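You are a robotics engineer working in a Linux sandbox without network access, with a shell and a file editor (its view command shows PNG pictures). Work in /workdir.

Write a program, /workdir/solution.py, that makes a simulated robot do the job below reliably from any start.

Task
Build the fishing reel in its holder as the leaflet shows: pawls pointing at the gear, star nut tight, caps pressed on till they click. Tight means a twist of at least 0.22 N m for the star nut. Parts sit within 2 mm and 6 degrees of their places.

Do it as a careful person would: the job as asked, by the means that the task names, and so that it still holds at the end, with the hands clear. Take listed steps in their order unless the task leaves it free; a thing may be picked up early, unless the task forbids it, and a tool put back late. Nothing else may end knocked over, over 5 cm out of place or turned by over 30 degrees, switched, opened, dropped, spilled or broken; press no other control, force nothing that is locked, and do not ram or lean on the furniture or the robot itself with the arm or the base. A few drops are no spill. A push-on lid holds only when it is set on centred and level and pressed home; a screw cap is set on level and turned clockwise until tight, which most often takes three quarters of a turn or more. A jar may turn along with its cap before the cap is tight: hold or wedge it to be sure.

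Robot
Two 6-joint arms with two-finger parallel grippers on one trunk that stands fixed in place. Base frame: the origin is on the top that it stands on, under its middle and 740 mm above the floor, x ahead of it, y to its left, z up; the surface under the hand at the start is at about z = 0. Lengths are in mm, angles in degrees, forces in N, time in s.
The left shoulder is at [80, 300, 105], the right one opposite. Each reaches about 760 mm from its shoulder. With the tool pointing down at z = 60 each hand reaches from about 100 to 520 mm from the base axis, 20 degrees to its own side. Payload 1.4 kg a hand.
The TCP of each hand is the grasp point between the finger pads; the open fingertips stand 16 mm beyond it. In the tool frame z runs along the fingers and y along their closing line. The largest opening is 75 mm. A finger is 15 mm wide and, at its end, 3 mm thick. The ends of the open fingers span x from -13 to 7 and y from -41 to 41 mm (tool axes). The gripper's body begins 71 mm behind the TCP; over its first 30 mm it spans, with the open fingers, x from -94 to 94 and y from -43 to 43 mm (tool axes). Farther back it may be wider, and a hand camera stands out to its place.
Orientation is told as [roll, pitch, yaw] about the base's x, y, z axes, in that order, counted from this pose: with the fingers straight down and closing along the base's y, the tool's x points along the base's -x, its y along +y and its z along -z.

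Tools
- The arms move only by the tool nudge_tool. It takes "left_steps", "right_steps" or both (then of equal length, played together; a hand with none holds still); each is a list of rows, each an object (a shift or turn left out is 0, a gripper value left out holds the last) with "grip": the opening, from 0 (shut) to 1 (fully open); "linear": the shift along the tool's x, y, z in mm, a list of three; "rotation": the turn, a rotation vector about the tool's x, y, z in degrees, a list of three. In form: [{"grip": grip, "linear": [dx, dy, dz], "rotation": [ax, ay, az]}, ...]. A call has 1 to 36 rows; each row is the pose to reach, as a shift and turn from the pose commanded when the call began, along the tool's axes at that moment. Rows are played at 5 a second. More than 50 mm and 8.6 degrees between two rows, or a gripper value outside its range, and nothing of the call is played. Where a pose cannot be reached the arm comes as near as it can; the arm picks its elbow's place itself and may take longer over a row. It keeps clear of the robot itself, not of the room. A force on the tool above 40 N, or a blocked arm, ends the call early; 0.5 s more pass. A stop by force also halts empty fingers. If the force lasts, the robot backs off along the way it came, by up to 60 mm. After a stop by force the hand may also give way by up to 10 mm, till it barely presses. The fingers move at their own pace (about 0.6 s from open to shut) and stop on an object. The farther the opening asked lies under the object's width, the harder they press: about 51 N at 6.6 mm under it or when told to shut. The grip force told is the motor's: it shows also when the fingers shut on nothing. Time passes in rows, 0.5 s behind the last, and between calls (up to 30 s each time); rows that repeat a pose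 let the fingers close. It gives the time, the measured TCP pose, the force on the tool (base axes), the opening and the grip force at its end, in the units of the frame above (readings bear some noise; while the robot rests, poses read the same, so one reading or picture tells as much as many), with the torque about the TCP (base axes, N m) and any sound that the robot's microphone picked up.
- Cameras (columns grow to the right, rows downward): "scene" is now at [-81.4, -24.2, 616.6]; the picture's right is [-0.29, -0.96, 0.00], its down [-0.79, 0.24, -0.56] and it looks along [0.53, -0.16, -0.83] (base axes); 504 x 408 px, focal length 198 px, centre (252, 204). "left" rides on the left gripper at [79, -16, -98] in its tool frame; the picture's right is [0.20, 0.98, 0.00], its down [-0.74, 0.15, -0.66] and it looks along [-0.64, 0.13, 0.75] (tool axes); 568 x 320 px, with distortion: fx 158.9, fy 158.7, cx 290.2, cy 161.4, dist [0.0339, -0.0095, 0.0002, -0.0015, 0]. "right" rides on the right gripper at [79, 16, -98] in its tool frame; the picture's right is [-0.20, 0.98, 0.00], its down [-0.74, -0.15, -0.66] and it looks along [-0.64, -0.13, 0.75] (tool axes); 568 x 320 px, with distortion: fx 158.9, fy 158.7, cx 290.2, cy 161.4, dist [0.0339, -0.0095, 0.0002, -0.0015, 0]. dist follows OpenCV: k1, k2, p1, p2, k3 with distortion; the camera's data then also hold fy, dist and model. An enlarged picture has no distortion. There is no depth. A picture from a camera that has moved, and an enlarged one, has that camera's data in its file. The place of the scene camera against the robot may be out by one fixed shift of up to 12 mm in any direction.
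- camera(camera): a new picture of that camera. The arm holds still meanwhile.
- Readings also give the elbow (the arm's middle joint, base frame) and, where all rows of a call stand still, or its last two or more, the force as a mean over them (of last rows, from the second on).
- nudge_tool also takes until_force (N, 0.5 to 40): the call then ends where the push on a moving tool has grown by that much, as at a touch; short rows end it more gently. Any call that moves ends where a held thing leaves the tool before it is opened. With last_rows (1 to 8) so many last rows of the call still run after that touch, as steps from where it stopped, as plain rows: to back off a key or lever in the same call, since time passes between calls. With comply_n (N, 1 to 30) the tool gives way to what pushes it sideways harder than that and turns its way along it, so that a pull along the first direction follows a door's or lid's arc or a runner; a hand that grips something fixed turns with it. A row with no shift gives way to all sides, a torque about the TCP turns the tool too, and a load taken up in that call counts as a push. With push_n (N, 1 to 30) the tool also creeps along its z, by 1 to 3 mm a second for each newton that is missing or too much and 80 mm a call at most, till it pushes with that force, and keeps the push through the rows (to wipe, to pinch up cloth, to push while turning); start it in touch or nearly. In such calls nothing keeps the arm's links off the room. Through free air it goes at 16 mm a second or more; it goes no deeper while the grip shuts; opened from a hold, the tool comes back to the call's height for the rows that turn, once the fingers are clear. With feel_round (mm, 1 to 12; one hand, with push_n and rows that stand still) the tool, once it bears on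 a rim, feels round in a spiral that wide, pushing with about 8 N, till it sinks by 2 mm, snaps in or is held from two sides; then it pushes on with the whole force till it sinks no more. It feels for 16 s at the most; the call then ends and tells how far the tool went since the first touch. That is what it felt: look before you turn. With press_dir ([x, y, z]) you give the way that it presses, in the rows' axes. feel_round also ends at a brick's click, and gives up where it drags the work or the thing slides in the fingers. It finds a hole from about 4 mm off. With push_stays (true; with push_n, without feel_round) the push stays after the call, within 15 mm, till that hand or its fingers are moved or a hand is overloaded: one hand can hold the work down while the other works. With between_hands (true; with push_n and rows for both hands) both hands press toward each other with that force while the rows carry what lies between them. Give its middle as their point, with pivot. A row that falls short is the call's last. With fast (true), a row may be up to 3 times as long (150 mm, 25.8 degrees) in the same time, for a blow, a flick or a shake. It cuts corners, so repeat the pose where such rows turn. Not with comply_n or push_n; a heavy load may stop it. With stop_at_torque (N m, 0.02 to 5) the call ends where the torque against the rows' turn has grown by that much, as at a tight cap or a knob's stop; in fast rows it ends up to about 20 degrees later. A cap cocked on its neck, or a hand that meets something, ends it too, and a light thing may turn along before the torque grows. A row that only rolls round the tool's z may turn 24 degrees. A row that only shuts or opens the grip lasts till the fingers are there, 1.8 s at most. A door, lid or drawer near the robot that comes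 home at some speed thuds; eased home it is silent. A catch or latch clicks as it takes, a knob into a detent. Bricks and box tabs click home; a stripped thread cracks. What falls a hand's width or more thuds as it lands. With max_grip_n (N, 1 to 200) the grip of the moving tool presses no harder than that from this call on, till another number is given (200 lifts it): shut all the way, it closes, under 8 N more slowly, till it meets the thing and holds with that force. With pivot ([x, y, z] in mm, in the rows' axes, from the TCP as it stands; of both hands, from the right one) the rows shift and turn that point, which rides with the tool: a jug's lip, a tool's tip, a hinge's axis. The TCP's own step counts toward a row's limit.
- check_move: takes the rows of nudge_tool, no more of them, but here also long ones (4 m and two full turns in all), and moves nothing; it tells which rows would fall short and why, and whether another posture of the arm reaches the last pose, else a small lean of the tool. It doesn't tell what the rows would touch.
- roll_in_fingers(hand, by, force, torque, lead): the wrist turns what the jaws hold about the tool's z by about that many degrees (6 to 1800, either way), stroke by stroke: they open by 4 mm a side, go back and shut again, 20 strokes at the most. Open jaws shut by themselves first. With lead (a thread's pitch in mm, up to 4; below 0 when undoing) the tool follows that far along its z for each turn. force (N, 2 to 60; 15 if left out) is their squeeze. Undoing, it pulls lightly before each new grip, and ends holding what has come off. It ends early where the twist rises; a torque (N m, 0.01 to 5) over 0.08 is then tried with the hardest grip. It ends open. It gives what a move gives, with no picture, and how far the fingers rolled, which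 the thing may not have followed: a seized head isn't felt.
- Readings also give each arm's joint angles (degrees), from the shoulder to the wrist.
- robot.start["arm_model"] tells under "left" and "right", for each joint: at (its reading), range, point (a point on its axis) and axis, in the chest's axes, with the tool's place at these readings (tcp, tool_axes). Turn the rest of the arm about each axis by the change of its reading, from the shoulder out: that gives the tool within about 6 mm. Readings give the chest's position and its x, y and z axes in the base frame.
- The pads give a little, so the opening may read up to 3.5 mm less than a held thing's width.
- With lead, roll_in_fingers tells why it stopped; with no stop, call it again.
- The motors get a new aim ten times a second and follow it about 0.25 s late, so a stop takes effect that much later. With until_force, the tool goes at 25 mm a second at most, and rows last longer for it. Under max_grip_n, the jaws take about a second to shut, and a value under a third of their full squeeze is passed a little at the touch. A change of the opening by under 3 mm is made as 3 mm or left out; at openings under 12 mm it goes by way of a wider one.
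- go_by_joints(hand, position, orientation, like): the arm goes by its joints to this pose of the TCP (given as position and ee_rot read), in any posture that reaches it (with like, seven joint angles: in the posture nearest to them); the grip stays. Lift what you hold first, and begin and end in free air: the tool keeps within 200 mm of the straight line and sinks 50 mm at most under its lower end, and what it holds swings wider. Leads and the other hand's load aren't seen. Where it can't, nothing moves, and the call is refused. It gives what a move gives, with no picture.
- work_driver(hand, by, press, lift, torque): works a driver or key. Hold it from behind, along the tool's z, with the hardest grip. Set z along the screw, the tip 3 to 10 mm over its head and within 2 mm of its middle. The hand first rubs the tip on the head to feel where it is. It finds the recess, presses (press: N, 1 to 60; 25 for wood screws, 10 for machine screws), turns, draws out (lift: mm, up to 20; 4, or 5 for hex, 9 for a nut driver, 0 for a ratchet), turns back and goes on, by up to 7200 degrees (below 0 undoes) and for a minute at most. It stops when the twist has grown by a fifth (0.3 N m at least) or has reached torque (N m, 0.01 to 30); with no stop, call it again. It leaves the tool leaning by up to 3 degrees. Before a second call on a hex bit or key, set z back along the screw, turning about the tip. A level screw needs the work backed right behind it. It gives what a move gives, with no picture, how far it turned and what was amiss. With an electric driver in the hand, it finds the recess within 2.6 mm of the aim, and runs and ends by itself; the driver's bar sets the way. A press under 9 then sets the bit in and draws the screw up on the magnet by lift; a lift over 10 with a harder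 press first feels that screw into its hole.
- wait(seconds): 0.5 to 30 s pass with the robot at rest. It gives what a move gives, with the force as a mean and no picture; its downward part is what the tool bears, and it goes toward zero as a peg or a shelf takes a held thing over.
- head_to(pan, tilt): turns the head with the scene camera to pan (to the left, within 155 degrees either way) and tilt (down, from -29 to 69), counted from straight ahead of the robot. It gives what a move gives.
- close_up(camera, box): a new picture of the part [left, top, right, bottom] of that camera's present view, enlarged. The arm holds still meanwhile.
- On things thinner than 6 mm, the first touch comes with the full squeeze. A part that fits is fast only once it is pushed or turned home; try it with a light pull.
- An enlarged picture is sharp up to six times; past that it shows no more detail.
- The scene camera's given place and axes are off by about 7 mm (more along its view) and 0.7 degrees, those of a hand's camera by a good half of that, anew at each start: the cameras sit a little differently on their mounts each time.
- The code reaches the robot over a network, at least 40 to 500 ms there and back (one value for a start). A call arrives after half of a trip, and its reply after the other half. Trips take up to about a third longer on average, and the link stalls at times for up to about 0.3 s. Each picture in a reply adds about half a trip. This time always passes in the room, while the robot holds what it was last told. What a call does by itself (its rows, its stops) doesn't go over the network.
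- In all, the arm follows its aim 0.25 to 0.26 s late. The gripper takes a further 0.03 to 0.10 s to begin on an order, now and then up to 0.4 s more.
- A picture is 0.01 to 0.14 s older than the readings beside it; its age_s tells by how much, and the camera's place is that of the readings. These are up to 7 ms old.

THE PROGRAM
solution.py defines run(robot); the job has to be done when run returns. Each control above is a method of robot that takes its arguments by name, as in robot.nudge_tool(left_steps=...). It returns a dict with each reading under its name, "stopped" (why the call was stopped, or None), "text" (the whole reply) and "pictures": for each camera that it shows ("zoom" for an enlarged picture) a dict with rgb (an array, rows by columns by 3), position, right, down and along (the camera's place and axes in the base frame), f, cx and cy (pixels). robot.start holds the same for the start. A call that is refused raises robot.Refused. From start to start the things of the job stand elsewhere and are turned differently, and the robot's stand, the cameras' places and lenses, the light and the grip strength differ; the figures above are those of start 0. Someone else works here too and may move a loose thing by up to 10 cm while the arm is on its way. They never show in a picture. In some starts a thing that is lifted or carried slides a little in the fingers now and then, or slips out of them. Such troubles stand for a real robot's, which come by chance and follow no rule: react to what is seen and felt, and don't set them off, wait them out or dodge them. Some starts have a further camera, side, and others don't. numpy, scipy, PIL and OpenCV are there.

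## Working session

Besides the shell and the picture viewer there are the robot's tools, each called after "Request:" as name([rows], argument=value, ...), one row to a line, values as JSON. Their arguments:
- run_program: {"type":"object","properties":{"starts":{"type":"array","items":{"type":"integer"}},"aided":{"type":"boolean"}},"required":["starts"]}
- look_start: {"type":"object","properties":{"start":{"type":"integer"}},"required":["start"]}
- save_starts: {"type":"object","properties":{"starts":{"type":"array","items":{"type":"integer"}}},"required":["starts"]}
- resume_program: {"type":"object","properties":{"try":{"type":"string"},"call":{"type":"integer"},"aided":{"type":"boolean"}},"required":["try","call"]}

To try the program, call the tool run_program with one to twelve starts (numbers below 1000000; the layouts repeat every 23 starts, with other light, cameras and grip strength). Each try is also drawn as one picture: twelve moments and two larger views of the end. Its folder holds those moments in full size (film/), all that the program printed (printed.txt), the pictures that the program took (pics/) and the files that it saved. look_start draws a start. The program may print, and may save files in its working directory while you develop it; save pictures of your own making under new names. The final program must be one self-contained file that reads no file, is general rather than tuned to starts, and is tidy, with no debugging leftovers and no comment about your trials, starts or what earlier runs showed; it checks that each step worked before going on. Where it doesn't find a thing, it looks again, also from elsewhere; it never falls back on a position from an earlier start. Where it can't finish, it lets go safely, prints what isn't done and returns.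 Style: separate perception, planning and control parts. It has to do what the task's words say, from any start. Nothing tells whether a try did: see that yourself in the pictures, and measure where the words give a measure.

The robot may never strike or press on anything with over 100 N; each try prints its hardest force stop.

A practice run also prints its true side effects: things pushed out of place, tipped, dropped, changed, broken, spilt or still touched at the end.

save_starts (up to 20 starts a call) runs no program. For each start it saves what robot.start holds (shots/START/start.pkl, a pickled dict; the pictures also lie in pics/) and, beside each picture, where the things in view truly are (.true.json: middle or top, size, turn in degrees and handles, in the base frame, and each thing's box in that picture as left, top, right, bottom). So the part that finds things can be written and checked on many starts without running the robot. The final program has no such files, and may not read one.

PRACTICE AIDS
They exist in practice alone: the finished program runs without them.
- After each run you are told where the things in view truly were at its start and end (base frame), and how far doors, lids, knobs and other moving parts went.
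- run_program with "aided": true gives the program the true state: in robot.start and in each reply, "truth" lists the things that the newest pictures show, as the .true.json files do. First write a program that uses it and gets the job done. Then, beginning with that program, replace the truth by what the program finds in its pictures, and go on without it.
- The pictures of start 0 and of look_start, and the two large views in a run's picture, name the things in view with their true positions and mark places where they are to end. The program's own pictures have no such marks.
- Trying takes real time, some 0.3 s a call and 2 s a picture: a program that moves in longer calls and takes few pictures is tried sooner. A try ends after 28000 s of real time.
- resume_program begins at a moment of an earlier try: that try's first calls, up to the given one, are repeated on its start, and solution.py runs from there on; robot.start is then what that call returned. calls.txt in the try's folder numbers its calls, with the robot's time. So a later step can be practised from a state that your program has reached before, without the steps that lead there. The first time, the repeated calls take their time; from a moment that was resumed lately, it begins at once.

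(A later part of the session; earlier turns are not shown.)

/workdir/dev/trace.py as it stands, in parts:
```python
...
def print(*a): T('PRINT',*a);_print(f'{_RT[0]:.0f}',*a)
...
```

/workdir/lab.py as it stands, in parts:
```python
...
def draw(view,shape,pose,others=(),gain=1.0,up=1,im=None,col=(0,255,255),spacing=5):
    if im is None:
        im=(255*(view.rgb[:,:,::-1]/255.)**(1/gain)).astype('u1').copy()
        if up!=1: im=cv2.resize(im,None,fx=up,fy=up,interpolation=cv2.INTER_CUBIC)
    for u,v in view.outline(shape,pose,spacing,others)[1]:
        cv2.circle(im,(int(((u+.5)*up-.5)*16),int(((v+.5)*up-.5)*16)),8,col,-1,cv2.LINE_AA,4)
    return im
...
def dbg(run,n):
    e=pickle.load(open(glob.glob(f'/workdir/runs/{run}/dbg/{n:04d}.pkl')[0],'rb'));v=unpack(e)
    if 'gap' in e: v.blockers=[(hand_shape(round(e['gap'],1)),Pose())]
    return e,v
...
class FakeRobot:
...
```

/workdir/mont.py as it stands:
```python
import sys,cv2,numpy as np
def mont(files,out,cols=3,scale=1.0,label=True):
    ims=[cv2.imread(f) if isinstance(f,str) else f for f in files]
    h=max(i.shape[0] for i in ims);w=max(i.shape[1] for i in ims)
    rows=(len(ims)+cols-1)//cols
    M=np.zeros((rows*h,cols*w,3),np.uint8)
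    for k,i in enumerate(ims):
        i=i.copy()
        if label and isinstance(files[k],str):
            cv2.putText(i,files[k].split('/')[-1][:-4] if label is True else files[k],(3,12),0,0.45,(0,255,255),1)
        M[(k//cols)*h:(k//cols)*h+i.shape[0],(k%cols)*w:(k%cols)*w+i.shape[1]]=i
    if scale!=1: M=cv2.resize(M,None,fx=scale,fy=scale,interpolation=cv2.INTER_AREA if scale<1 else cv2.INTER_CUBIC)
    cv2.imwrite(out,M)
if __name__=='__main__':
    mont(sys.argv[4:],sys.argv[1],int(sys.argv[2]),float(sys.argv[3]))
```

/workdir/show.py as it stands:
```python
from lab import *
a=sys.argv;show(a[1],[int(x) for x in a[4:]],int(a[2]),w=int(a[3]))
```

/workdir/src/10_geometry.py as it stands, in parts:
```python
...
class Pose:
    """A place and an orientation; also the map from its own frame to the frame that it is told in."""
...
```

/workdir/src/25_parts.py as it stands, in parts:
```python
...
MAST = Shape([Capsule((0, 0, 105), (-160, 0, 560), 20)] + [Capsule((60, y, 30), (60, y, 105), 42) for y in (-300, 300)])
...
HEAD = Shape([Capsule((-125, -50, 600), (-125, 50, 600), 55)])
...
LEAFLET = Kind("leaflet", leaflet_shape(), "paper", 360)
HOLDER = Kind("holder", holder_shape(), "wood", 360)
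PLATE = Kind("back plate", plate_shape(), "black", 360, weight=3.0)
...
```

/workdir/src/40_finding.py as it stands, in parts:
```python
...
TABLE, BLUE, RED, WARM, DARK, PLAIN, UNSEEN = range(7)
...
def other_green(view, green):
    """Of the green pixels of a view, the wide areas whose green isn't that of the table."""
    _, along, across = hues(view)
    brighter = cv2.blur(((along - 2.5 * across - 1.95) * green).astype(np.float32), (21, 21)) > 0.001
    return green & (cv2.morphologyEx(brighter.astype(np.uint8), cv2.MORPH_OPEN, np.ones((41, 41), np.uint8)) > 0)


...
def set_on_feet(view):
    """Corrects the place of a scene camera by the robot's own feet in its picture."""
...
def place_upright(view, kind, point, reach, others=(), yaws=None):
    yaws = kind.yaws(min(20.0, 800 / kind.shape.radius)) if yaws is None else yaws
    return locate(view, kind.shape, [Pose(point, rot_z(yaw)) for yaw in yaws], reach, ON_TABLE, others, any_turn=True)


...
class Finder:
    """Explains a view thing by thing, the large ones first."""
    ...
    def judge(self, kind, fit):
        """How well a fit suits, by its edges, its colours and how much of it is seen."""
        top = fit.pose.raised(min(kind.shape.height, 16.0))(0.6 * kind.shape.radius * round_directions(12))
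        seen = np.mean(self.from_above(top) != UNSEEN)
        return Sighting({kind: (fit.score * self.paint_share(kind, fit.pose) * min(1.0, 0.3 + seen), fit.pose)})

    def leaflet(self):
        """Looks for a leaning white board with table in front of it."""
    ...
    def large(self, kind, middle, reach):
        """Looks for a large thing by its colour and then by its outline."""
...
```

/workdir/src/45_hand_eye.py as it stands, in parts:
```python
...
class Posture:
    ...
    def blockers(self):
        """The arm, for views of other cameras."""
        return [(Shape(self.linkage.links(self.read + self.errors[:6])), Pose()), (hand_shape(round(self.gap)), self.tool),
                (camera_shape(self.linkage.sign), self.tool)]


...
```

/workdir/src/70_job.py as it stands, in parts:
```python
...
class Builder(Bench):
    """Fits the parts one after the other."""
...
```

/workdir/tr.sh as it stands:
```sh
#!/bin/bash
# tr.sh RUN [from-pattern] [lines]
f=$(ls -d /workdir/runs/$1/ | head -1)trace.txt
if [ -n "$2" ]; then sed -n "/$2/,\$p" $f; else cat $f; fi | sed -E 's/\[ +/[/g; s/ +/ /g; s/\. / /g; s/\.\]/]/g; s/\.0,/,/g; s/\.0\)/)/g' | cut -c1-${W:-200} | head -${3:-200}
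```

Request:
run_program(starts=[138,140,141,142,143,148,151,153,154,156,157,168], aided=true)

```text
start 138: the program ran to its end; ended at 1840 s after 1410 calls; force stops 0; side effects: none; picture: runs/043_start138/film.png
truly, at the start (base frame, mm): reel back plate middle [184.0, -76.0, 49.0], turned 140.0 degrees; ratchet gear middle [70.0, 152.0, 5.0], turned 41.0 degrees; ball bearing middle [520.0, -95.0, 4.0], turned 180.0 degrees; line spool middle [628.0, -484.0, 29.0], turned 125.0 degrees; ball bearing middle [349.0, -14.0, 4.0], turned -120.0 degrees; cork washer middle [633.0, -281.0, 17.0], turned -59.0 degrees; pressure plate middle [353.0, -442.0, 4.0], turned 97.0 degrees; spacer sleeve middle [815.0, -326.0, 6.0], turned -22.0 degrees; reel handle middle [764.0, -285.0, 13.0], turned 85.0 degrees; reel handle middle [571.0, -165.0, 13.0], turned -42.0 degrees; line guard middle [391.0, -70.0, 21.0], turned 149.0 degrees; star nut middle [455.0, -388.0, 6.0], turned 153.0 degrees; spindle cap middle [687.0, -345.0, 7.0], turned 49.0 degrees; handle cap middle [493.0, -63.0, 7.0], turned 124.0 degrees; sea line box middle [354.0, 354.0, 55.0], turned -37.0 degrees; washer rest middle [633.0, -281.0, 8.0], turned -59.0 degrees
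truly, at the end (base frame, mm): reel back plate middle [403.0, -205.0, 67.0], turned -46.0 degrees; ball bearing middle [401.0, -208.0, 68.0], turned 165.0 degrees; line spool middle [400.0, -208.0, 65.0], turned 154.0 degrees; ball bearing middle [401.0, -208.0, 38.0], turned -151.0 degrees; cork washer middle [400.0, -207.0, 74.0], turned -45.0 degrees; pressure plate middle [400.0, -208.0, 79.0], turned 142.0 degrees; spacer sleeve middle [400.0, -207.0, 89.0], turned -1.0 degrees; reel handle middle [437.0, -225.0, 73.0], turned 71.0 degrees; reel handle middle [363.0, -190.0, 73.0], turned -67.0 degrees; line guard middle [352.0, -255.0, 44.0], turned 134.0 degrees; star nut middle [400.0, -208.0, 101.0], turned -166.0 degrees; spindle cap middle [400.0, -208.0, 115.0], turned 51.0 degrees; handle cap middle [364.0, -190.0, 92.0], turned -74.0 degrees; handle cap middle [437.0, -225.0, 92.0], turned 114.0 degrees; sea line box middle [354.0, 354.0, 55.0], turned -37.0 degrees
208 Once more: the pawl slipped out of the fingers
1830 The reel is built.

start 140: the simulator could not run this start; take another

start 141: the program ran to its end; ended at 1704 s after 1412 calls; force stops 0; side effects: none; picture: runs/043_start141/film.png
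truly, at the start (base frame, mm): reel back plate middle [176.0, 53.0, 49.0], turned -92.0 degrees; ratchet gear middle [328.0, 98.0, 5.0], turned -95.0 degrees; ball bearing middle [356.0, 169.0, 4.0], turned -161.0 degrees; line spool middle [439.0, -222.0, 29.0], turned -80.0 degrees; ball bearing middle [374.0, 302.0, 4.0], turned -15.0 degrees; cork washer middle [382.0, -405.0, 17.0], turned -121.0 degrees; pressure plate middle [478.0, -509.0, 4.0], turned -122.0 degrees; spacer sleeve middle [275.0, -358.0, 6.0], turned -170.0 degrees; reel handle middle [454.0, -384.0, 13.0], turned -107.0 degrees; reel handle middle [182.0, -266.0, 13.0], turned 77.0 degrees; line guard middle [467.0, 76.0, 21.0], turned 85.0 degrees; star nut middle [222.0, -601.0, 6.0], turned 140.0 degrees; spindle cap middle [288.0, -510.0, 7.0], turned -159.0 degrees; handle cap middle [416.0, 67.0, 7.0], turned -66.0 degrees; handle cap middle [490.0, 25.0, 7.0], turned -158.0 degrees; washer rest middle [382.0, -405.0, 8.0], turned -121.0 degrees
truly, at the end (base frame, mm): reel back plate middle [289.0, -179.0, 67.0], turned -91.0 degrees; ratchet gear middle [285.0, -179.0, 30.0], turned -136.0 degrees; ball bearing middle [285.0, -179.0, 38.0], turned 168.0 degrees; line spool middle [285.0, -179.0, 65.0], turned -70.0 degrees; ball bearing middle [285.0, -179.0, 68.0], turned -76.0 degrees; pressure plate middle [285.0, -179.0, 79.0], turned -78.0 degrees; reel handle middle [271.0, -140.0, 73.0], turned 2.0 degrees; reel handle middle [299.0, -217.0, 72.0], turned 96.0 degrees; line guard middle [217.0, -177.0, 44.0], turned -91.0 degrees; star nut middle [285.0, -179.0, 101.0], turned -92.0 degrees; spindle cap middle [285.0, -179.0, 115.0], turned -84.0 degrees; handle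 cap middle [271.0, -140.0, 92.0], turned -88.0 degrees; handle cap middle [299.0, -217.0, 92.0], turned -171.0 degrees
1693 The reel is built.

start 142: the program ran to its end; ended at 573 s after 508 calls; force stops 0; side effects: none; picture: runs/043_start142/film.png
truly, at the start (base frame, mm): reel back plate middle [785.0, 308.0, 49.0], turned -43.0 degrees; check pawl middle [471.0, 322.0, 5.0], turned 72.0 degrees; check pawl middle [480.0, 479.0, 5.0], turned 35.0 degrees; ratchet gear middle [610.0, 314.0, 5.0], turned -20.0 degrees; ball bearing middle [212.0, 318.0, 4.0], turned 120.0 degrees; line spool middle [134.0, 76.0, 29.0], turned 108.0 degrees; ball bearing middle [494.0, 33.0, 4.0], turned -143.0 degrees; cork washer middle [380.0, -3.0, 17.0], turned -151.0 degrees; pressure plate middle [218.0, 238.0, 4.0], turned 56.0 degrees; spacer sleeve middle [314.0, -176.0, 6.0], turned -171.0 degrees; reel handle middle [443.0, 54.0, 13.0], turned 82.0 degrees; reel handle middle [47.0, -107.0, 13.0], turned -55.0 degrees; line guard middle [264.0, 463.0, 21.0], turned -77.0 degrees; star nut middle [173.0, -49.0, 6.0], turned -139.0 degrees; spindle cap middle [218.0, -295.0, 7.0], turned -25.0 degrees; handle cap middle [662.0, 248.0, 7.0], turned -76.0 degrees
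truly, at the end (base frame, mm): reel back plate middle [785.0, 308.0, 49.0], turned -43.0 degrees; check pawl middle [471.0, 322.0, 5.0], turned 72.0 degrees; check pawl middle [480.0, 479.0, 5.0], turned 35.0 degrees; ratchet gear middle [610.0, 314.0, 5.0], turned -20.0 degrees; ball bearing middle [212.0, 318.0, 4.0], turned 120.0 degrees; line spool middle [134.0, 76.0, 29.0], turned 108.0 degrees; ball bearing middle [494.0, 33.0, 4.0], turned -143.0 degrees; cork washer middle [380.0, -3.0, 17.0], turned -151.0 degrees; pressure plate middle [218.0, 238.0, 4.0], turned 56.0 degrees; spacer sleeve middle [314.0, -176.0, 6.0], turned -171.0 degrees; reel handle middle [443.0, 54.0, 13.0], turned 82.0 degrees; reel handle middle [47.0, -107.0, 13.0], turned -55.0 degrees; line guard middle [264.0, 463.0, 21.0], turned -77.0 degrees; star nut middle [173.0, -49.0, 6.0], turned -139.0 degrees; spindle cap middle [218.0, -295.0, 7.0], turned -25.0 degrees; handle cap middle [662.0, 248.0, 7.0], turned -76.0 degrees
107 Once more: the back plate isn't where it was
120 Once more: the back plate can't be brought to its place
135 Once more: the back plate can't be brought to its place
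151 Once more: the back plate can't be brought to its place
167 Once more: the back plate can't be brought to its place
183 Once more: the back plate can't be brought to its place
199 Once more: the back plate can't be brought to its place
215 Once more: the back plate can't be brought to its place
230 Once more: the back plate can't be brought to its place
246 Once more: the back plate can't be brought to its place
263 Once more: the back plate can't be brought to its place
278 Once more: the back plate can't be brought to its place
294 Once more: the back plate can't be brought to its place
310 Once more: the back plate can't be brought to its place
326 Once more: the back plate can't be brought to its place
342 Once more: the back plate can't be brought to its place
358 Once more: the back plate can't be brought to its place
374 Once more: the back plate can't be brought to its place
389 Once more: the back plate can't be brought to its place
405 Once more: the back plate can't be brought to its place
421 Once more: the back plate can't be brought to its place
437 Once more: the back plate can't be brought to its place
453 Once more: the back plate can't be brought to its place
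469 Once more: the back plate can't be brought to its place
485 Once more: the back plate can't be brought to its place
500 Once more: the back plate can't be brought to its place
516 Once more: the back plate can't be brought to its place
532 Once more: the back plate can't be brought to its place
548 Once more: the back plate can't be brought to its place
564 Once more: the back plate can't be brought to its place
564 Stopped: the back plate isn't fitted. Not done: back plate, pawl, pawl, gear, bearing, spool, bearing, cork washer, pressure plate, sleeve, star nut, spindle cap, handle, handle, handle cap, handle cap, line guard

start 143: the program ran to its end; ended at 2047 s after 1462 calls; force stops 0; side effects: none; picture: runs/043_start143/film.png
truly, at the start (base frame, mm): reel back plate middle [184.0, -128.0, 49.0], turned 112.0 degrees; check pawl middle [149.0, 18.0, 5.0], turned -58.0 degrees; check pawl middle [102.0, -35.0, 5.0], turned 116.0 degrees; ratchet gear middle [225.0, 61.0, 5.0], turned 73.0 degrees; ball bearing middle [393.0, -77.0, 4.0], turned 85.0 degrees; line spool middle [509.0, -408.0, 29.0], turned -160.0 degrees; ball bearing middle [296.0, 107.0, 4.0], turned 98.0 degrees; cork washer middle [593.0, -258.0, 17.0], turned -43.0 degrees; pressure plate middle [647.0, -598.0, 4.0], turned 75.0 degrees; spacer sleeve middle [624.0, -210.0, 6.0], turned -47.0 degrees; reel handle middle [506.0, -570.0, 13.0], turned -18.0 degrees; reel handle middle [363.0, -469.0, 13.0], turned -25.0 degrees; line guard middle [50.0, 52.0, 21.0], turned -46.0 degrees; star nut middle [636.0, -343.0, 6.0], turned -173.0 degrees; handle cap middle [448.0, -46.0, 7.0], turned -42.0 degrees; sea line box middle [354.0, 354.0, 55.0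], turned -37.0 degrees
truly, at the end (base frame, mm): reel back plate middle [402.0, -205.0, 67.0], turned -46.0 degrees; ball bearing middle [399.0, -208.0, 68.0], turned -21.0 degrees; line spool middle [400.0, -208.0, 65.0], turned 152.0 degrees; pressure plate middle [399.0, -208.0, 79.0], turned 118.0 degrees; spacer sleeve middle [399.0, -208.0, 89.0], turned -50.0 degrees; reel handle middle [364.0, -189.0, 72.0], turned 2.0 degrees; line guard middle [350.0, -255.0, 44.0], turned 134.0 degrees; star nut middle [399.0, -208.0, 101.0], turned -165.0 degrees; spindle cap middle [399.0, -208.0, 115.0], turned 55.0 degrees; handle cap middle [363.0, -189.0, 92.0], turned -35.0 degrees; handle cap middle [436.0, -227.0, 92.0], turned -70.0 degrees
2037 The reel is built.

start 148: the program ran to its end; ended at 1574 s after 1354 calls; force stops 0; side effects: none; picture: runs/043_start148/film.png
truly, at the start (base frame, mm): reel back plate middle [289.0, 393.0, 49.0], turned 110.0 degrees; check pawl middle [403.0, 592.0, 5.0], turned -135.0 degrees; ratchet gear middle [668.0, 274.0, 5.0], turned 112.0 degrees; line spool middle [197.0, 113.0, 29.0], turned 45.0 degrees; line guard middle [742.0, 413.0, 21.0], turned -97.0 degrees; handle cap middle [629.0, 379.0, 7.0], turned -168.0 degrees; handle cap middle [526.0, 165.0, 7.0], turned 5.0 degrees; reel grease box middle [325.0, -325.0, 30.0], turned -137.0 degrees; leaflet middle [586.0, -19.0, 133.0], turned -133.0 degrees; washer rest middle [383.0, 91.0, 8.0], turned -147.0 degrees
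truly, at the end (base frame, mm): reel back plate middle [360.0, 235.0, 67.0], turned -135.0 degrees; check pawl middle [335.0, 216.0, 29.0], turned 45.0 degrees; ratchet gear middle [357.0, 238.0, 30.0], turned 112.0 degrees; line spool middle [357.0, 238.0, 65.0], turned 65.0 degrees; line guard middle [310.0, 286.0, 44.0], turned -135.0 degrees; handle cap middle [340.0, 200.0, 92.0], turned 151.0 degrees; handle cap middle [374.0, 275.0, 92.0], turned 26.0 degrees; leaflet middle [-171.0, -763.0, 133.0], turned -135.0 degrees; lantern hood middle [-361.0, -474.0, 18.0], turned -135.0 degrees; wire guard middle [-410.0, -622.0, 48.0], turned -135.0 degrees
1449 Once more: the line guard can't be brought to its place
1463 Once more: the line guard can't be brought to its place
1477 Once more: the line guard can't be brought to its place
1564 The reel is built.

start 151: the program ran to its end; ended at 1731 s after 1503 calls; force stops 0; side effects: none; picture: runs/043_start151/film.png
truly, at the start (base frame, mm): reel back plate middle [480.0, 312.0, 49.0], turned 85.0 degrees; check pawl middle [375.0, 457.0, 5.0], turned -159.0 degrees; check pawl middle [559.0, 425.0, 5.0], turned 122.0 degrees; ratchet gear middle [562.0, 525.0, 5.0], turned 127.0 degrees; ball bearing middle [291.0, 416.0, 4.0], turned 134.0 degrees; line spool middle [234.0, 265.0, 29.0], turned 137.0 degrees; ball bearing middle [414.0, 491.0, 4.0], turned -98.0 degrees; cork washer middle [308.0, -49.0, 17.0], turned -155.0 degrees; pressure plate middle [295.0, 49.0, 4.0], turned -174.0 degrees; spacer sleeve middle [7.0, -219.0, 6.0], turned 41.0 degrees; reel handle middle [365.0, -83.0, 13.0], turned -167.0 degrees; reel handle middle [82.0, 111.0, 13.0], turned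 58.0 degrees; line guard middle [355.0, 524.0, 21.0], turned 110.0 degrees; star nut middle [137.0, 143.0, 6.0], turned -131.0 degrees; spindle cap middle [144.0, -197.0, 7.0], turned -91.0 degrees; handle cap middle [602.0, 114.0, 7.0], turned -92.0 degrees
truly, at the end (base frame, mm): reel back plate middle [361.0, 164.0, 67.0], turned -136.0 degrees; check pawl middle [335.0, 146.0, 29.0], turned 50.0 degrees; check pawl middle [380.0, 188.0, 29.0], turned -138.0 degrees; ratchet gear middle [358.0, 167.0, 30.0], turned 66.0 degrees; ball bearing middle [358.0, 167.0, 68.0], turned 86.0 degrees; line spool middle [358.0, 167.0, 65.0], turned 69.0 degrees; ball bearing middle [358.0, 167.0, 38.0], turned -146.0 degrees; pressure plate middle [358.0, 167.0, 79.0], turned -145.0 degrees; reel handle middle [372.0, 205.0, 73.0], turned -54.0 degrees; reel handle middle [343.0, 129.0, 73.0], turned 7.0 degrees; line guard middle [311.0, 216.0, 44.0], turned 43.0 degrees; star nut middle [358.0, 167.0, 101.0], turned -136.0 degrees; spindle cap middle [358.0, 167.0, 115.0], turned -46.0 degrees; handle cap middle [343.0, 129.0, 92.0], turned -129.0 degrees; handle cap middle [373.0, 205.0, 92.0], turned -88.0 degrees; leaflet middle [-171.0, -833.0, 133.0], turned -135.0 degrees
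224 Once more: the pawl isn't where it was
788 Once more: no free way for the arm
1720 The reel is built.

start 153: the program ran to its end; ended at 1279 s after 775 calls; force stops 0; side effects: none; picture: runs/043_start153/film.png
truly, at the start (base frame, mm): reel back plate middle [258.0, -54.0, 49.0], turned 128.0 degrees; ratchet gear middle [257.0, 126.0, 5.0], turned 138.0 degrees; line spool middle [345.0, -383.0, 29.0], turned 36.0 degrees; cork washer middle [597.0, -292.0, 17.0], turned -63.0 degrees; pressure plate middle [540.0, -113.0, 4.0], turned -140.0 degrees; spacer sleeve middle [518.0, -477.0, 6.0], turned 75.0 degrees; reel handle middle [807.0, -388.0, 13.0], turned 93.0 degrees; line guard middle [264.0, -317.0, 21.0], turned -64.0 degrees; star nut middle [545.0, -349.0, 6.0], turned -165.0 degrees; handle cap middle [338.0, 88.0, 7.0], turned -114.0 degrees; handle cap middle [420.0, -1.0, 7.0], turned -26.0 degrees; sea line box middle [354.0, 354.0, 55.0], turned -37.0 degrees; washer rest middle [597.0, -292.0, 8.0], turned -63.0 degrees; leaflet middle [647.0, -29.0, 133.0], turned -44.0 degrees
truly, at the end (base frame, mm): reel back plate middle [258.0, -54.0, 49.0], turned 128.0 degrees; ratchet gear middle [257.0, 126.0, 5.0], turned 138.0 degrees; line spool middle [345.0, -383.0, 29.0], turned 36.0 degrees; cork washer middle [597.0, -292.0, 17.0], turned -63.0 degrees; pressure plate middle [540.0, -113.0, 4.0], turned -140.0 degrees; reel handle middle [807.0, -388.0, 13.0], turned 93.0 degrees; line guard middle [264.0, -317.0, 21.0], turned -64.0 degrees; spindle cap middle [740.0, -485.0, 7.0], turned 51.0 degrees; handle cap middle [338.0, 88.0, 7.0], turned -114.0 degrees; handle cap middle [420.0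, -1.0, 7.0], turned -26.0 degrees
1267 Stopped: no holder is to be seen. Not done: back plate, pawl, pawl, gear, bearing, spool, bearing, cork washer, pressure plate, sleeve, star nut, spindle cap, handle, handle, handle cap, handle cap, line guard

start 154: the program ran to its end; ended at 1640 s after 1433 calls; force stops 0; side effects: none; picture: runs/043_start154/film.png
truly, at the start (base frame, mm): reel back plate middle [515.0, 390.0, 49.0], turned -135.0 degrees; check pawl middle [385.0, 499.0, 5.0], turned 14.0 degrees; check pawl middle [408.0, 448.0, 5.0], turned -116.0 degrees; line spool middle [240.0, 133.0, 29.0], turned 130.0 degrees; ball bearing middle [541.0, 224.0, 4.0], turned -21.0 degrees; cork washer middle [343.0, 35.0, 17.0], turned -152.0 degrees; pressure plate middle [218.0, -174.0, 4.0], turned 113.0 degrees; spacer sleeve middle [175.0, -35.0, 6.0], turned 66.0 degrees; reel handle middle [433.0, 75.0, 13.0], turned 141.0 degrees; reel handle middle [64.0, 67.0, 13.0], turned 129.0 degrees; line guard middle [647.0, 319.0, 21.0], turned 119.0 degrees; star nut middle [29.0, 161.0, 6.0], turned 158.0 degrees; spindle cap middle [103.0, -151.0, 7.0], turned -24.0 degrees; handle cap middle [608.0, 294.0, 7.0], turned 70.0 degrees; handle cap middle [428.0, 358.0, 7.0], turned -142.0 degrees; reel grease box middle [325.0, -325.0, 30.0], turned -137.0 degrees
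truly, at the end (base frame, mm): reel back plate middle [359.0, 235.0, 67.0], turned -136.0 degrees; check pawl middle [379.0, 260.0, 29.0], turned -135.0 degrees; check pawl middle [334.0, 216.0, 29.0], turned 47.0 degrees; line spool middle [356.0, 238.0, 65.0], turned -118.0 degrees; cork washer middle [356.0, 238.0, 74.0], turned -123.0 degrees; pressure plate middle [356.0, 237.0, 79.0], turned 172.0 degrees; reel handle middle [337.0, 201.0, 73.0], turned 82.0 degrees; line guard middle [309.0, 286.0, 44.0], turned 44.0 degrees; star nut middle [357.0, 238.0, 101.0], turned -75.0 degrees; spindle cap middle [357.0, 238.0, 115.0], turned 52.0 degrees; handle cap middle [376.0, 274.0, 92.0], turned 60.0 degrees; handle cap middle [337.0, 202.0, 92.0], turned -155.0 degrees; leaflet middle [-171.0, -763.0, 133.0], turned -135.0 degrees; lantern hood middle [-361.0, -474.0, 18.0], turned -135.0 degrees; reel grease box middle [325.0, -325.0, 30.0], turned -137.0 degrees
1630 The reel is built.

start 156: the program ran to its end; ended at 1717 s after 1481 calls; force stops 0; side effects: none; picture: runs/043_start156/film.png
truly, at the start (base frame, mm): reel back plate middle [247.0, -50.0, 49.0], turned -45.0 degrees; check pawl middle [265.0, 100.0, 5.0], turned -78.0 degrees; check pawl middle [127.0, 29.0, 5.0], turned 106.0 degrees; ratchet gear middle [311.0, 157.0, 5.0], turned 108.0 degrees; ball bearing middle [284.0, -193.0, 4.0], turned 125.0 degrees; line spool middle [304.0, -324.0, 29.0], turned -6.0 degrees; ball bearing middle [364.0, -76.0, 4.0], turned -73.0 degrees; cork washer middle [553.0, -268.0, 17.0], turned -22.0 degrees; pressure plate middle [559.0, -575.0, 4.0], turned 113.0 degrees; spacer sleeve middle [435.0, -362.0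, 6.0], turned -123.0 degrees; reel handle middle [663.0, -247.0, 13.0], turned 66.0 degrees; reel handle middle [626.0, -418.0, 13.0], turned 170.0 degrees; line guard middle [364.0, 116.0, 21.0], turned 108.0 degrees; star nut middle [645.0, -343.0, 6.0], turned -41.0 degrees; spindle cap middle [823.0, -376.0, 7.0], turned -57.0 degrees; handle cap middle [430.0, 51.0, 7.0], turned -30.0 degrees
truly, at the end (base frame, mm): reel back plate middle [402.0, -205.0, 67.0], turned -46.0 degrees; ratchet gear middle [399.0, -208.0, 30.0], turned 67.0 degrees; line spool middle [399.0, -208.0, 65.0], turned -27.0 degrees; pressure plate middle [400.0, -208.0, 79.0], turned 157.0 degrees; reel handle middle [436.0, -226.0, 73.0], turned 25.0 degrees; reel handle middle [362.0, -190.0, 72.0], turned -153.0 degrees; line guard middle [350.0, -256.0, 44.0], turned 134.0 degrees; star nut middle [399.0, -208.0, 101.0], turned -47.0 degrees; spindle cap middle [399.0, -208.0, 115.0], turned -22.0 degrees; handle cap middle [362.0, -190.0, 92.0], turned -41.0 degrees; handle cap middle [436.0, -227.0, 92.0], turned -100.0 degrees; sea line box middle [354.0, 353.0, 55.0], turned -37.0 degrees
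792 Once more: the star nut isn't where it was
845 Once more: the star nut slipped out of the fingers
1255 Once more: the spindle cap isn't where it was
1295 Once more: the spindle cap isn't where it was
1707 The reel is built.

start 157: the program ran to its end; ended at 1676 s after 1259 calls; force stops 0; side effects: none; picture: runs/043_start157/film.png
truly, at the start (base frame, mm): reel back plate middle [211.0, 384.0, 49.0], turned -23.0 degrees; check pawl middle [428.0, 377.0, 5.0], turned 57.0 degrees; ratchet gear middle [528.0, 458.0, 5.0], turned 28.0 degrees; ball bearing middle [521.0, 330.0, 4.0], turned 11.0 degrees; line spool middle [178.0, 169.0, 29.0], turned 48.0 degrees; cork washer middle [264.0, 74.0, 17.0], turned -147.0 degrees; pressure plate middle [253.0, -156.0, 4.0], turned -92.0 degrees; spacer sleeve middle [89.0, -86.0, 6.0], turned 112.0 degrees; reel handle middle [419.0, 126.0, 13.0], turned -121.0 degrees; reel handle middle [387.0, 90.0, 13.0], turned -172.0 degrees; line guard middle [299.0, 536.0, 21.0], turned 147.0 degrees; star nut middle [165.0, 18.0, 6.0], turned -86.0 degrees; spindle cap middle [297.0, -88.0, 7.0], turned -30.0 degrees; handle cap middle [553.0, 281.0, 7.0], turned -177.0 degrees; handle cap middle [485.0, 237.0, 7.0], turned 173.0 degrees; reel grease box middle [325.0, -325.0, 30.0], turned -137.0 degrees
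truly, at the end (base frame, mm): reel back plate middle [360.0, 235.0, 67.0], turned -136.0 degrees; check pawl middle [379.0, 259.0, 29.0], turned -134.0 degrees; ball bearing middle [357.0, 238.0, 38.0], turned -4.0 degrees; line spool middle [357.0, 238.0, 65.0], turned 64.0 degrees; pressure plate middle [357.0, 238.0, 79.0], turned -47.0 degrees; reel handle middle [340.0, 201.0, 72.0], turned -177.0 degrees; reel handle middle [376.0, 275.0, 73.0], turned -87.0 degrees; line guard middle [310.0, 287.0, 44.0], turned 44.0 degrees; star nut middle [357.0, 238.0, 101.0], turned -16.0 degrees; spindle cap middle [357.0, 238.0, 115.0], turned 29.0 degrees; handle cap middle [375.0, 275.0, 92.0], turned 174.0 degrees; handle cap middle [339.0, 201.0, 92.0], turned 118.0 degrees; leaflet middle [-171.0, -763.0, 133.0], turned -135.0 degrees; lantern hood middle [-361.0, -474.0, 18.0], turned -135.0 degrees; reel grease box middle [325.0, -325.0, 30.0], turned -137.0 degrees
1665 The reel is built.

start 168: the program ran to its end; ended at 1863 s after 2015 calls; force stops 0; side effects: none; picture: runs/043_start168/film.png
truly, at the start (base frame, mm): reel back plate middle [789.0, 315.0, 49.0], turned -47.0 degrees; check pawl middle [598.0, 294.0, 5.0], turned 11.0 degrees; ratchet gear middle [711.0, 413.0, 5.0], turned -67.0 degrees; ball bearing middle [469.0, 189.0, 4.0], turned 110.0 degrees; line spool middle [172.0, 192.0, 29.0], turned -115.0 degrees; ball bearing middle [534.0, 221.0, 4.0], turned -72.0 degrees; cork washer middle [193.0, -16.0, 17.0], turned -148.0 degrees; pressure plate middle [165.0, -93.0, 4.0], turned -107.0 degrees; spacer sleeve middle [88.0, -29.0, 6.0], turned -91.0 degrees; reel handle middle [325.0, 298.0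, 13.0], turned 5.0 degrees; reel handle middle [316.0, -10.0, 13.0], turned 24.0 degrees; line guard middle [420.0, 260.0, 21.0], turned 2.0 degrees; star nut middle [220.0, -220.0, 6.0], turned -32.0 degrees; spindle cap middle [89.0, -180.0, 7.0], turned -81.0 degrees; handle cap middle [613.0, 227.0, 7.0], turned -149.0 degrees; handle cap middle [514.0, 144.0, 7.0], turned -72.0 degrees
truly, at the end (base frame, mm): reel back plate middle [359.0, 164.0, 67.0], turned -136.0 degrees; check pawl middle [335.0, 145.0, 29.0], turned 44.0 degrees; ratchet gear middle [357.0, 167.0, 30.0], turned -113.0 degrees; ball bearing middle [356.0, 167.0, 68.0], turned 51.0 degrees; line spool middle [357.0, 167.0, 65.0], turned -26.0 degrees; pressure plate middle [357.0, 167.0, 79.0], turned -61.0 degrees; reel handle middle [320.0, 185.0, 73.0], turned -20.0 degrees; reel handle middle [394.0, 149.0, 73.0], turned 46.0 degrees; line guard middle [309.0, 215.0, 44.0], turned 44.0 degrees; star nut middle [357.0, 167.0, 101.0], turned -16.0 degrees; spindle cap middle [357.0, 167.0, 115.0], turned 5.0 degrees; handle cap middle [320.0, 185.0, 92.0], turned -173.0 degrees; handle cap middle [394.0, 149.0, 92.0], turned -66.0 degrees; leaflet middle [-171.0, -833.0, 133.0], turned -135.0 degrees; lantern hood middle [-361.0, -544.0, 18.0], turned -135.0 degrees; reel grease box middle [325.0, -396.0, 30.0], turned -137.0 degrees
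185 Once more: the pawl has to be taken anew
304 Once more: the pawl isn't between the fingers
351 Once more: the pawl isn't between the fingers
1314 Once more: the arm was stopped on its way
1357 Once more: the arm was stopped on its way
1396 Once more: no free way for the arm
1439 Once more: the arm was stopped on its way
1479 Once more: no free way for the arm
1854 The reel is built.
```

```bash
cd /workdir && W=230 ./tr.sh 043_start153 "" 60 | grep -v TRUTH
```

```text
 0.0 calib True [78.4 -18.1 -94 ]
 0.0 calib True [69.3 15.1 -90 ]
 0.0 survey #1 16.58 7
 0.0 scene ['leaflet 0.31 [825 159]', 'holder 0.34 [704 -948]', 'gear 0.44 [257 125]', 'bearing 0.74 [156 177]', 'bearing 0.76 [204 210]', 'handle ca 0.83 [340 87]', 'pawl 0.78 [205 -200]']
 0.0 follow #2 handle cap ok 0.77 51 tool [-0.5 0.3 0.1] [0.8 0.4 -1.2] thing [1.6 -1.1] -0.00
 0.0 round #3 ['handle cap 0.83 [341.7 86.8]'] err [-0.1 0 0 0.4 0.8 1.1 1.2 -2.7 -0.2]
 0.0 travel left [[395, 296, 138], [395, 296, 179], [259, 298, 204]]
 33.5 travel left [[6, 590, 214]]
 39.6 round #4 ['spool 0.67 [345.3 -382.7]', 'cork washer 0.57 [601.4 -293.5]', 'star nut 0.46 [549.4 -351.5]', 'pressure plate 0.67 [544.8 -111.9]'] err [0 0 0 0 0 0 0 0 0]
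 39.6 travel right [[396, -295, 123], [396, -295, 180], [259, -297, 205]]
 47.8 travel right [[7, -595, 215]]
 53.9 survey #5 14.18 13
 53.9 scene ['leaflet 0.31 [825 159]', 'pawl 0.78 [205 -200]', 'spool 0.67 [345 -382]', 'washer re 0.57 [601 -293]', 'cork wash 0.57 [601 -293]', 'pressure 0.67 [544 -111]', 'holder 0.35 [704 -949]', 'bearing 0.75 [156 177]', 'bea
 78.1 travel right [[683, -375, 162]]
 85.0 round #6 ['handle 0.35 [815.2 -387.9]'] err [0 0 0 0 0 0 0 0 0]
 85.0 travel left [[6, 590, 214]]
 88.0 travel right [[7, -595, 215]]
 94.9 survey #7 15.00 13
 94.9 scene ['leaflet 0.31 [825 159]', 'pawl 0.78 [205 -200]', 'spool 0.67 [345 -382]', 'washer re 0.57 [601 -293]', 'cork wash 0.57 [601 -293]', 'pressure 0.67 [544 -111]', 'holder 0.35 [704 -949]', 'bearing 0.75 [156 177]', 'han
 94.9 travel left [[259, 300, 204]]
 123.6 travel right [[260, -300, 205]]
 128.8 survey #8 14.43 13
 128.8 scene ['leaflet 0.31 [825 159]', 'pawl 0.78 [205 -200]', 'spool 0.67 [345 -382]', 'washer re 0.57 [601 -293]', 'cork wash 0.57 [601 -293]', 'pressure 0.67 [544 -111]', 'holder 0.35 [704 -949]', 'bearing 0.75 [156 177]', 'sp
 128.8 travel left [[6, 590, 214]]
 156.8 travel right [[497, -565, 145]]
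 160.9 round #9 [] err [0 0 0 0 0 0 0 0 0]
 160.9 travel right [[361, -519, 144]]
 167.2 round #10 ['handle 0.36 [512.7 -418.2]', 'sleeve 0.57 [524.4 -483.1]'] err [0 0 0 0 0 0 0 0 0]
 167.2 travel right [[478, -409, 87]]
 174.2 follow #11 sleeve FAIL 0.40 77 tool [0 0 0] [0 0 0] thing [0 0] 0.00
 174.2 round #12 ['star nut 0.58 [550.8 -349.1]', 'handle 0.37 [510.3 -413.1]'] err [0 0 0 0 0 0 0 0 0]
 174.2 travel right [[634, -459, 153]]
 179.2 follow #13 spindle cap ok 0.85 57 tool [1.3 0.9 -3.2] [0.2 1 0.1] thing [-0.6 0.1] 0.00
 179.2 round #14 ['spindle cap 0.57 [744.8 -488.3]'] err [0 0 0 1 -0 -0.1 4.6 -0 -0.3]
 179.2 travel right [[521, -334, 78]]
 182.8 follow #15 star nut ok 0.77 229 tool [-0.4 0.6 2.2] [-0.3 0 -0.3] thing [-3.3 -0.7] -0.20
 182.8 follow #16 washer rest ok 0.57 366 tool [0.5 -0.2 -0.7] [0 -0.1 -0.1] thing [-0.7 1.3] 0.30
 182.8 follow #17 cork washer ok 0.73 156 tool [0.1 -0.1 0.3] [0 0 -0.1] thing [-1.3 1.2] -0.00
 182.8 round #18 ['star nut 0.58 [547.5 -349.7]', 'washer rest 0.57 [600.7 -292.2]', 'cork washer 0.57 [600.1 -292.3]', 'handle 0.37 [509.1 -413.8]'] err [0 -0 -0 1.1 -0.4 0.3 5 0.9 1 ]
 182.8 travel right [[478, -401, 145]]
```

```bash
cd /workdir && sed -n 75,190p src/42_scene.py
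```

```text
    def near(self, point, reach, but=()):
        return [thing for thing in self.things if thing.state != HELD and thing not in but
                and norm(flat(thing.pose.p - point)) < reach + thing.kind.shape.radius]

    def neighbours(self, thing):
        """The shapes, with their poses, that may hide a part of a thing."""
        return [other.placed for other in self.near(thing.pose.p, 100, [thing]) if other.kind is not LEAFLET]

    def take_in(self, sighting, unsure, trusted):
        """Notes a sighting. A trusted one replaces what was thought to be there; else the better one stays."""
        kind, place = sighting.kind, sighting.pose.p
        thing = Thing(kind, Pose(flat(place) + sighting.height * UP, rot_z(sighting.pose.yaw)), sighting.merits, unsure)

        def is_rival(other):
            if other.kind is kind and kind in (LEAFLET, *LARGE_KINDS):
                return True
            if other.kind in (LEAFLET, HOLDER) or {kind, other.kind} == {REST, WASHER} and other not in self.resting_washers:
                return False
            return ((other.kind in LARGE_KINDS) == (kind in LARGE_KINDS) and kind is not LEAFLET
                    and norm(flat(other.pose.p - place)) < 0.7 * (other.kind.shape.radius + kind.shape.radius) + unsure)

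        rivals = [other for other in self.things if other.state in (LOOSE, STANDING) and is_rival(other)]
        if trusted:
            thing.merits[kind.upright] = max([thing.merit] + [other.merit for other in rivals if other.kind is kind])
        found = [thing]
        if kind is REST_WITH_WASHER:
            found = [Thing(part, thing.pose.raised(z), {part: thing.merit}, unsure) for part, z in ((REST, 0), (WASHER, REST_TOP))]
        if trusted or all(other.merit < thing.merit for other in rivals):
            self.things = [other for other in self.things if other not in rivals] + found
        return found[-1]

    def drop_absent(self, finder, but=()):
        """Forgets loose things whose place a view shows as bare table."""
        for thing in [thing for thing in self.things if (thing.state == LOOSE or thing.kind is REST) and thing not in but]:
            ring = thing.pose.raised(min(thing.kind.shape.height, 16.0))(0.7 * thing.kind.shape.radius * round_directions(12))
            points = np.concatenate([ring, thing.pose(thing.kind.shape.corners[::7])])
            if np.mean(finder.from_above(points) == TABLE) > 0.95:
                self.things.remove(thing)

    def survey(self, view):
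        """Takes in a view of the scene camera."""
        finder = Finder(set_on_feet(view))
        finder.colours[other_green(view, finder.colours == TABLE)] = PLAIN
        finder.explain(FEET, Pose(), 4)
        self.drop_absent(finder)
        for kind in (LEAFLET, *LARGE_KINDS):
            known = self.one(kind)
            if not known or known.state == LOOSE or kind is LEAFLET or known.state == STANDING and known.merit < 0.6:
                sighting = finder.leaflet() if kind is LEAFLET else finder.large(kind, (300, 0), 750)
                if sighting and sighting.merit > 0.25:
                    self.take_in(sighting, 4.0, kind is LEAFLET and sighting.merit > 0.75)
            if self.one(kind):
                finder.explain(*self.one(kind).placed, 6)
        for thing in self.things:
            if thing.state == FITTED:
                finder.explain(*thing.placed, 6)
        for sighting in finder.small(self.small_kinds, within_reach):
            self.take_in(sighting, 4.0, False)
        colours = finder.from_above(CELLS)
        self.bare |= colours == TABLE
        self.searched |= ndimage.binary_erosion(colours == TABLE, np.ones((3, 3)))
        self.foreign |= (colours != UNSEEN) & (finder.view.sample(finder.explained, finder.view.project(CELLS)) == 0)
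        self.map_clutter()
        self.note_specks(finder, 0.2)

    def note_specks(self, finder, hidden):
        """Notes where a view shows something small on the table that wasn't recognised."""
        for speck in (finder.view.on_plane(middle, 4) for middle, _ in finder.blobs(hidden)):
            if within_reach(speck) and (self.on_table & ~self.unknown)[cell_of(speck)] and self.off_things(speck[None])[0] > 6:
                self.specks.append(speck)

    def off_things(self, points):
        """How far some points are from all known things."""
        shapes = [(FEET, Pose())] + [thing.placed for thing in self.things if thing.state != HELD]
        gaps = [shape.distances(pose.inverse()(points.reshape(-1, 3))) for shape, pose in shapes]
        return np.min(gaps, 0).reshape(points.shape[:-1])

    def least_searched(self, likeliest):
        """The place with the most table around it where a part may have been missed, rather near some point; or None."""
        open_cells = self.on_table & ~self.searched & within_reach(CELLS) & (self.off_things(CELLS) > 15)
        weights = np.where(self.unknown, 0.05, 1.0) * open_cells
        density = cv2.GaussianBlur(weights, (0, 0), 60 / CELL) * open_cells
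        ranks = density * (density > 0.002) * np.exp(-np.linalg.norm(CELLS - likeliest, axis=2) / 100)
        return CELLS.reshape(-1, 3)[ranks.argmax()] if ranks.any() else None

    def map_clutter(self):
        """Unknown things count as boxes that stand on the cells where no table was seen, also where they may hide its rim."""
        labels, _ = ndimage.label(ndimage.binary_opening(self.bare, iterations=2))
        table = np.zeros(self.bare.shape, np.uint8)
        main = labels == 1 + np.argmax(np.bincount(labels.ravel(), minlength=2)[1:])
        if main.any():
            cv2.fillConvexPoly(table, cv2.convexHull(np.argwhere(main)[:, ::-1].astype(np.int32)), 1)
        self.on_table = ndimage.binary_erosion(table, iterations=2)
        beyond = ndimage.binary_dilation(table, iterations=25) & (CELLS[..., 0] > 160)
        unknown = self.foreign & ~self.bare & (self.on_table | beyond) & within_reach(CELLS) & (self.off_things(CELLS) > 25)
        self.unknown = unknown = ndimage.binary_opening(unknown, np.ones((4, 4)))
        self.things = [thing for thing in self.things if thing.merit > 0.5 or thing.state != LOOSE or thing.kind in LARGE_KINDS
                       or ndimage.binary_erosion(~unknown & self.on_table, iterations=1)[cell_of(thing.pose.p)]]
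        rim = CELLS[ndimage.binary_dilation(unknown, iterations=2) & ~ndimage.binary_dilation(unknown)]
        self.clutter = np.concatenate([CELLS[ndimage.binary_dilation(unknown)] + CLUTTER_HEIGHT * UP]
                                      + [rim + z * UP for z in np.linspace(5, CLUTTER_HEIGHT, 8)])


def cell_of(points):
    index = np.round((np.asarray(points)[..., :2] - CELLS[0, 0, :2]) / CELL).astype(int)
    index = np.clip(index, 0, np.array(CELLS.shape[1::-1]) - 1)
    return index[..., 1], index[..., 0]


def within_reach(point):
    x, y = point[..., 0], point[..., 1]
    return (np.hypot(x - 60, np.abs(y) - 300) < 880) & (x > 0.6 * np.abs(y) - 400)
```

```bash
cd /workdir && python3 show.py 043_start153 2 900 1 5 && sed -n 1,40p m7.py | cut -c1-200
```

```text
from lab import *
Arm.may_reach=lambda s,q:True;Arm.may_pass=lambda s,q:True
ims=[]
for s in map(int,sys.argv[1:]):
    runs=[r for r in sorted(glob.glob('runs/0[2-9][0-9]_start*/state0.pkl')) if int(r.split('start')[1].split('/')[0])%23==s]
    b=load_state(runs[-1].split('/')[1],0);sc=b.scene;st=pickle.load(open(f'shots/{s}/start.pkl','rb'))
    im=np.zeros((450,700,3),'u1');P=lambda p:(int(350-p[1]*.45),int(400-p[0]*.45))
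    for a in b.arms: a.posture=Posture(a.side,st)
    for a in b.arms:
        r=Room(sc,a,a.partner.linkage.bulk(a.partner.posture.read))
        for p in r.points[np.argsort(r.points[:,2])]: cv2.circle(im,P(p),1,(60,int(min(255,60+p[2])),60),-1)
        path=[a.posture.read]+way_out(r)+[a.linkage.station(*PARKED)]
        print(s,runs[-1],a.side,[(a.posture.tool_at(q).p.round().tolist()) for q in path],path[0].round(),path[1].round())
        for q,c in zip(path,((0,0,255),(0,160,255),(0,255,255),(255,160,0),(255,0,255))):
            t=a.posture.tool_at(q)
            for sh in (hand_shape(75),camera_shape(a.linkage.sign)): cv2.polylines(im,[cv2.convexHull(np.array([P(p) for p in t(sh.corners)]))],True,c)
            for l in a.linkage.links(q): cv2.line(im,P(l.a),P(l.b),c)
        a.posture.read=path[-1]
    cv2.putText(im,str(s),(5,20),0,.7,(255,255,255));ims.append(im)
mont(ims,'v/a.png',2)
```

View /workdir/v/a.png

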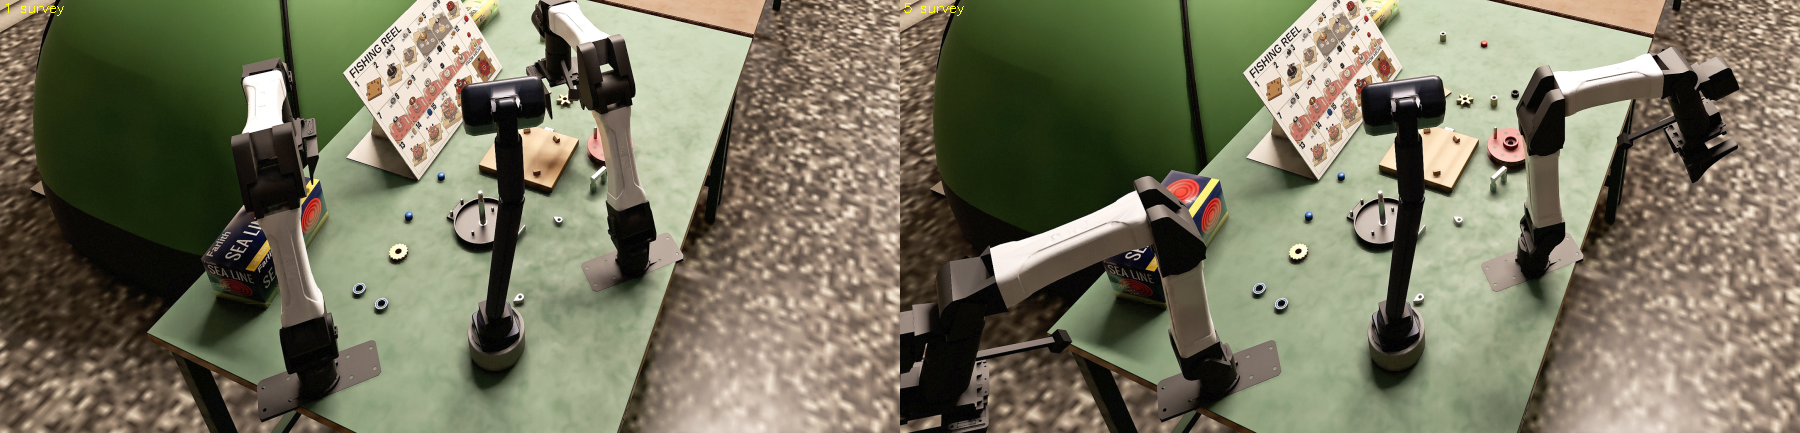

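```bash
cd /workdir && cat m8.py | head -40 | cut -c1-220; cat src/35_cameras.py
```

```text
"""re-run the start surveys of runs"""
from m1 import *
Arm.may_reach=lambda s,q:True;Arm.may_pass=lambda s,q:True
ims=[]
for run in sys.argv[1:]:
    s=int(run.split('start')[1]);b=Builder(FakeRobot(s%23));old=load_state(run,0)
    L=open(f'runs/{run}/trace.txt').read().split('==== FIT')[0].split('\n')
    ns=[int(l.split('#')[1].split()[0]) for l in L if ' survey #' in l]
    o=[]
    for n in ns:
        e,v=dbg(run,n);t0=time.time()
        for a in b.arms: a.posture.read=e['qs'][a.side]
        v.blockers=[(MAST,Pose())]+[x for a in b.arms for x in a.posture.blockers()]+([(HEAD,Pose())] if len(ns)<4 else [])
        b.scene.survey(v);l=b.scene.one(LEAFLET);o.append((l and (l.pose.p[:2].round().tolist(),round(l.pose.yaw),round(l.merit,2)),len(b.scene.specks),round(time.time()-t0)))
    T=truth(s%23);real=[min(norm(flat(p-np.array(t['centre']))) for t in T) for p in b.scene.specks]
    print(run,o,[(p[:2].round().astype(int).tolist(),int(r)) for p,r in zip(b.scene.specks,real)],len(b.scene.things),len(old.scene.things),flush=True)
    ims+=[mapim(old),mapim(b,[box(p,(20,20),0) for p in b.scene.specks])]
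mont([cv2.resize(i,None,fx=.62,fy=.62,interpolation=cv2.INTER_AREA) for i in ims],os.environ.get('OUT','v/a.png'),4)

# ======================================================================================================
# Perception: taking pictures
# ======================================================================================================


class Camera:
    """Takes enlarged pictures of wanted places and joins them into one view."""

    def __init__(self, robot, name):
        self.robot, self.name = robot, name
        picture = robot.start["pictures"][name]
        self.f, self.centre = float(picture["f"]), np.array([picture["cx"], picture["cy"]], float)
        self.size = np.array(picture["rgb"].shape[1::-1], float)
        self.bend = picture.get("dist", (0.0, 0.0))[:2]
        self.told = camera_pose(picture)

    def pixels(self, pose, points):
        """Where points lie in the plain picture; those out of sight are left out."""
        local = pose.inverse()(np.atleast_2d(points))
        plane = local[:, :2] / np.maximum(local[:, 2:], 1e-3)
        spread = np.minimum((plane ** 2).sum(1, keepdims=True), 4.0)
        pixels = self.f * plane * (1 + self.bend[0] * spread + self.bend[1] * spread ** 2) + self.centre
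        return pixels[(local[:, 2] > 1) & np.all((pixels > 0) & (pixels < self.size), 1)]

    def boxes(self, pixels, zoom):
        """Boxes of one enlargement that together cover some pixels."""
        tile = self.size / zoom
        low, high = pixels.min(0), pixels.max(0)
        counts = np.maximum(np.ceil((high - low - 0.07 * tile) / (0.93 * tile)), 1).astype(int)
        first = (low + high - tile - (counts - 1) * 0.93 * tile) / 2
        boxes = []
        for index in itertools.product(range(counts[0]), range(counts[1])):
            corner = np.clip(first + 0.93 * tile * index, 0, self.size - tile)
            if np.all((pixels >= corner) & (pixels <= corner + tile), 1).any():
                boxes.append([float(v) for v in (*corner, *(corner + tile))])
        return boxes

    def take(self, pose, points, zoom):
        """Enlarged pictures that show the points, from a camera that is at about this pose."""
        pixels = self.pixels(pose, points)
        boxes = self.boxes(pixels, zoom) if len(pixels) else []
        return [self.robot.close_up(camera=self.name, box=box)["pictures"]["zoom"] for box in boxes]
```

```bash
cd /workdir && cat > m12.py <<'E'
from lab import *
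run,n=sys.argv[1],int(sys.argv[2])
s=int(run.split('start')[1]);b=Builder(FakeRobot(s%23))
e,v=dbg(run,n)
for a in b.arms: a.posture.read=e['qs'][a.side]
v.blockers=[(MAST,Pose())]+[x for a in b.arms for x in a.posture.blockers()]+[(HEAD,Pose())]
print(v.pose.p,v.size,v.f)
w=set_on_feet(v);print(w.pose.p)
F=Finder(w);F.colours[other_green(v,F.colours==TABLE)]=PLAIN
pal=np.array([(60,140,60),(255,0,0),(0,0,255),(0,160,255),(0,0,0),(220,220,220),(255,0,255)],'u1')
im=pal[F.colours]
l=F.leaflet();print('leaflet',l.merit,l.pose.p,l.pose.yaw)
f=place_upright(w,LEAFLET,np.array([647,-29,0.]),35,yaws=np.arange(-50,-38,2));print('true leaflet',f.score,f.pose.p,f.pose.yaw)
f=place_upright(w,HOLDER,np.array([400,-208,0.]),35);print('true holder',f.score,f.pose.p,f.pose.yaw,F.judge(HOLDER,f).merit)
im2=draw(w,HOLDER.shape,f.pose);draw(w,LEAFLET.shape,l.pose,im=im2)
h=F.large(HOLDER,(300,0),750);print(h.merit,h.pose.p)
h=F.large(PLATE,(300,0),750);print(h.merit,h.pose.p)
k=900/im.shape[1]
mont([cv2.resize(i,None,fx=k,fy=k,interpolation=cv2.INTER_AREA) for i in (im,im2)],'v/a.png',2)
E
python3 m12.py 043_start153 5
```

```text
[-783.1  178.6 1283.9] [2331 1121] 1928.3
[-791.02  174.16 1274.81]
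leaflet 0.10835250763809635 [660.94 122.36   0.1 ] -151.59844005325579
true leaflet 0.8202170268431036 [651.28 -31.7    0.54] -44.44731891127044
true holder 0.6735420755666849 [ 392.71 -201.06   -0.16] -44.99227476260755 0.06829716034417545
0.3427725982218455 [ 704.87 -949.07   -0.68]
0.14146270497602106 [-13.83  18.24  -0.04]
```

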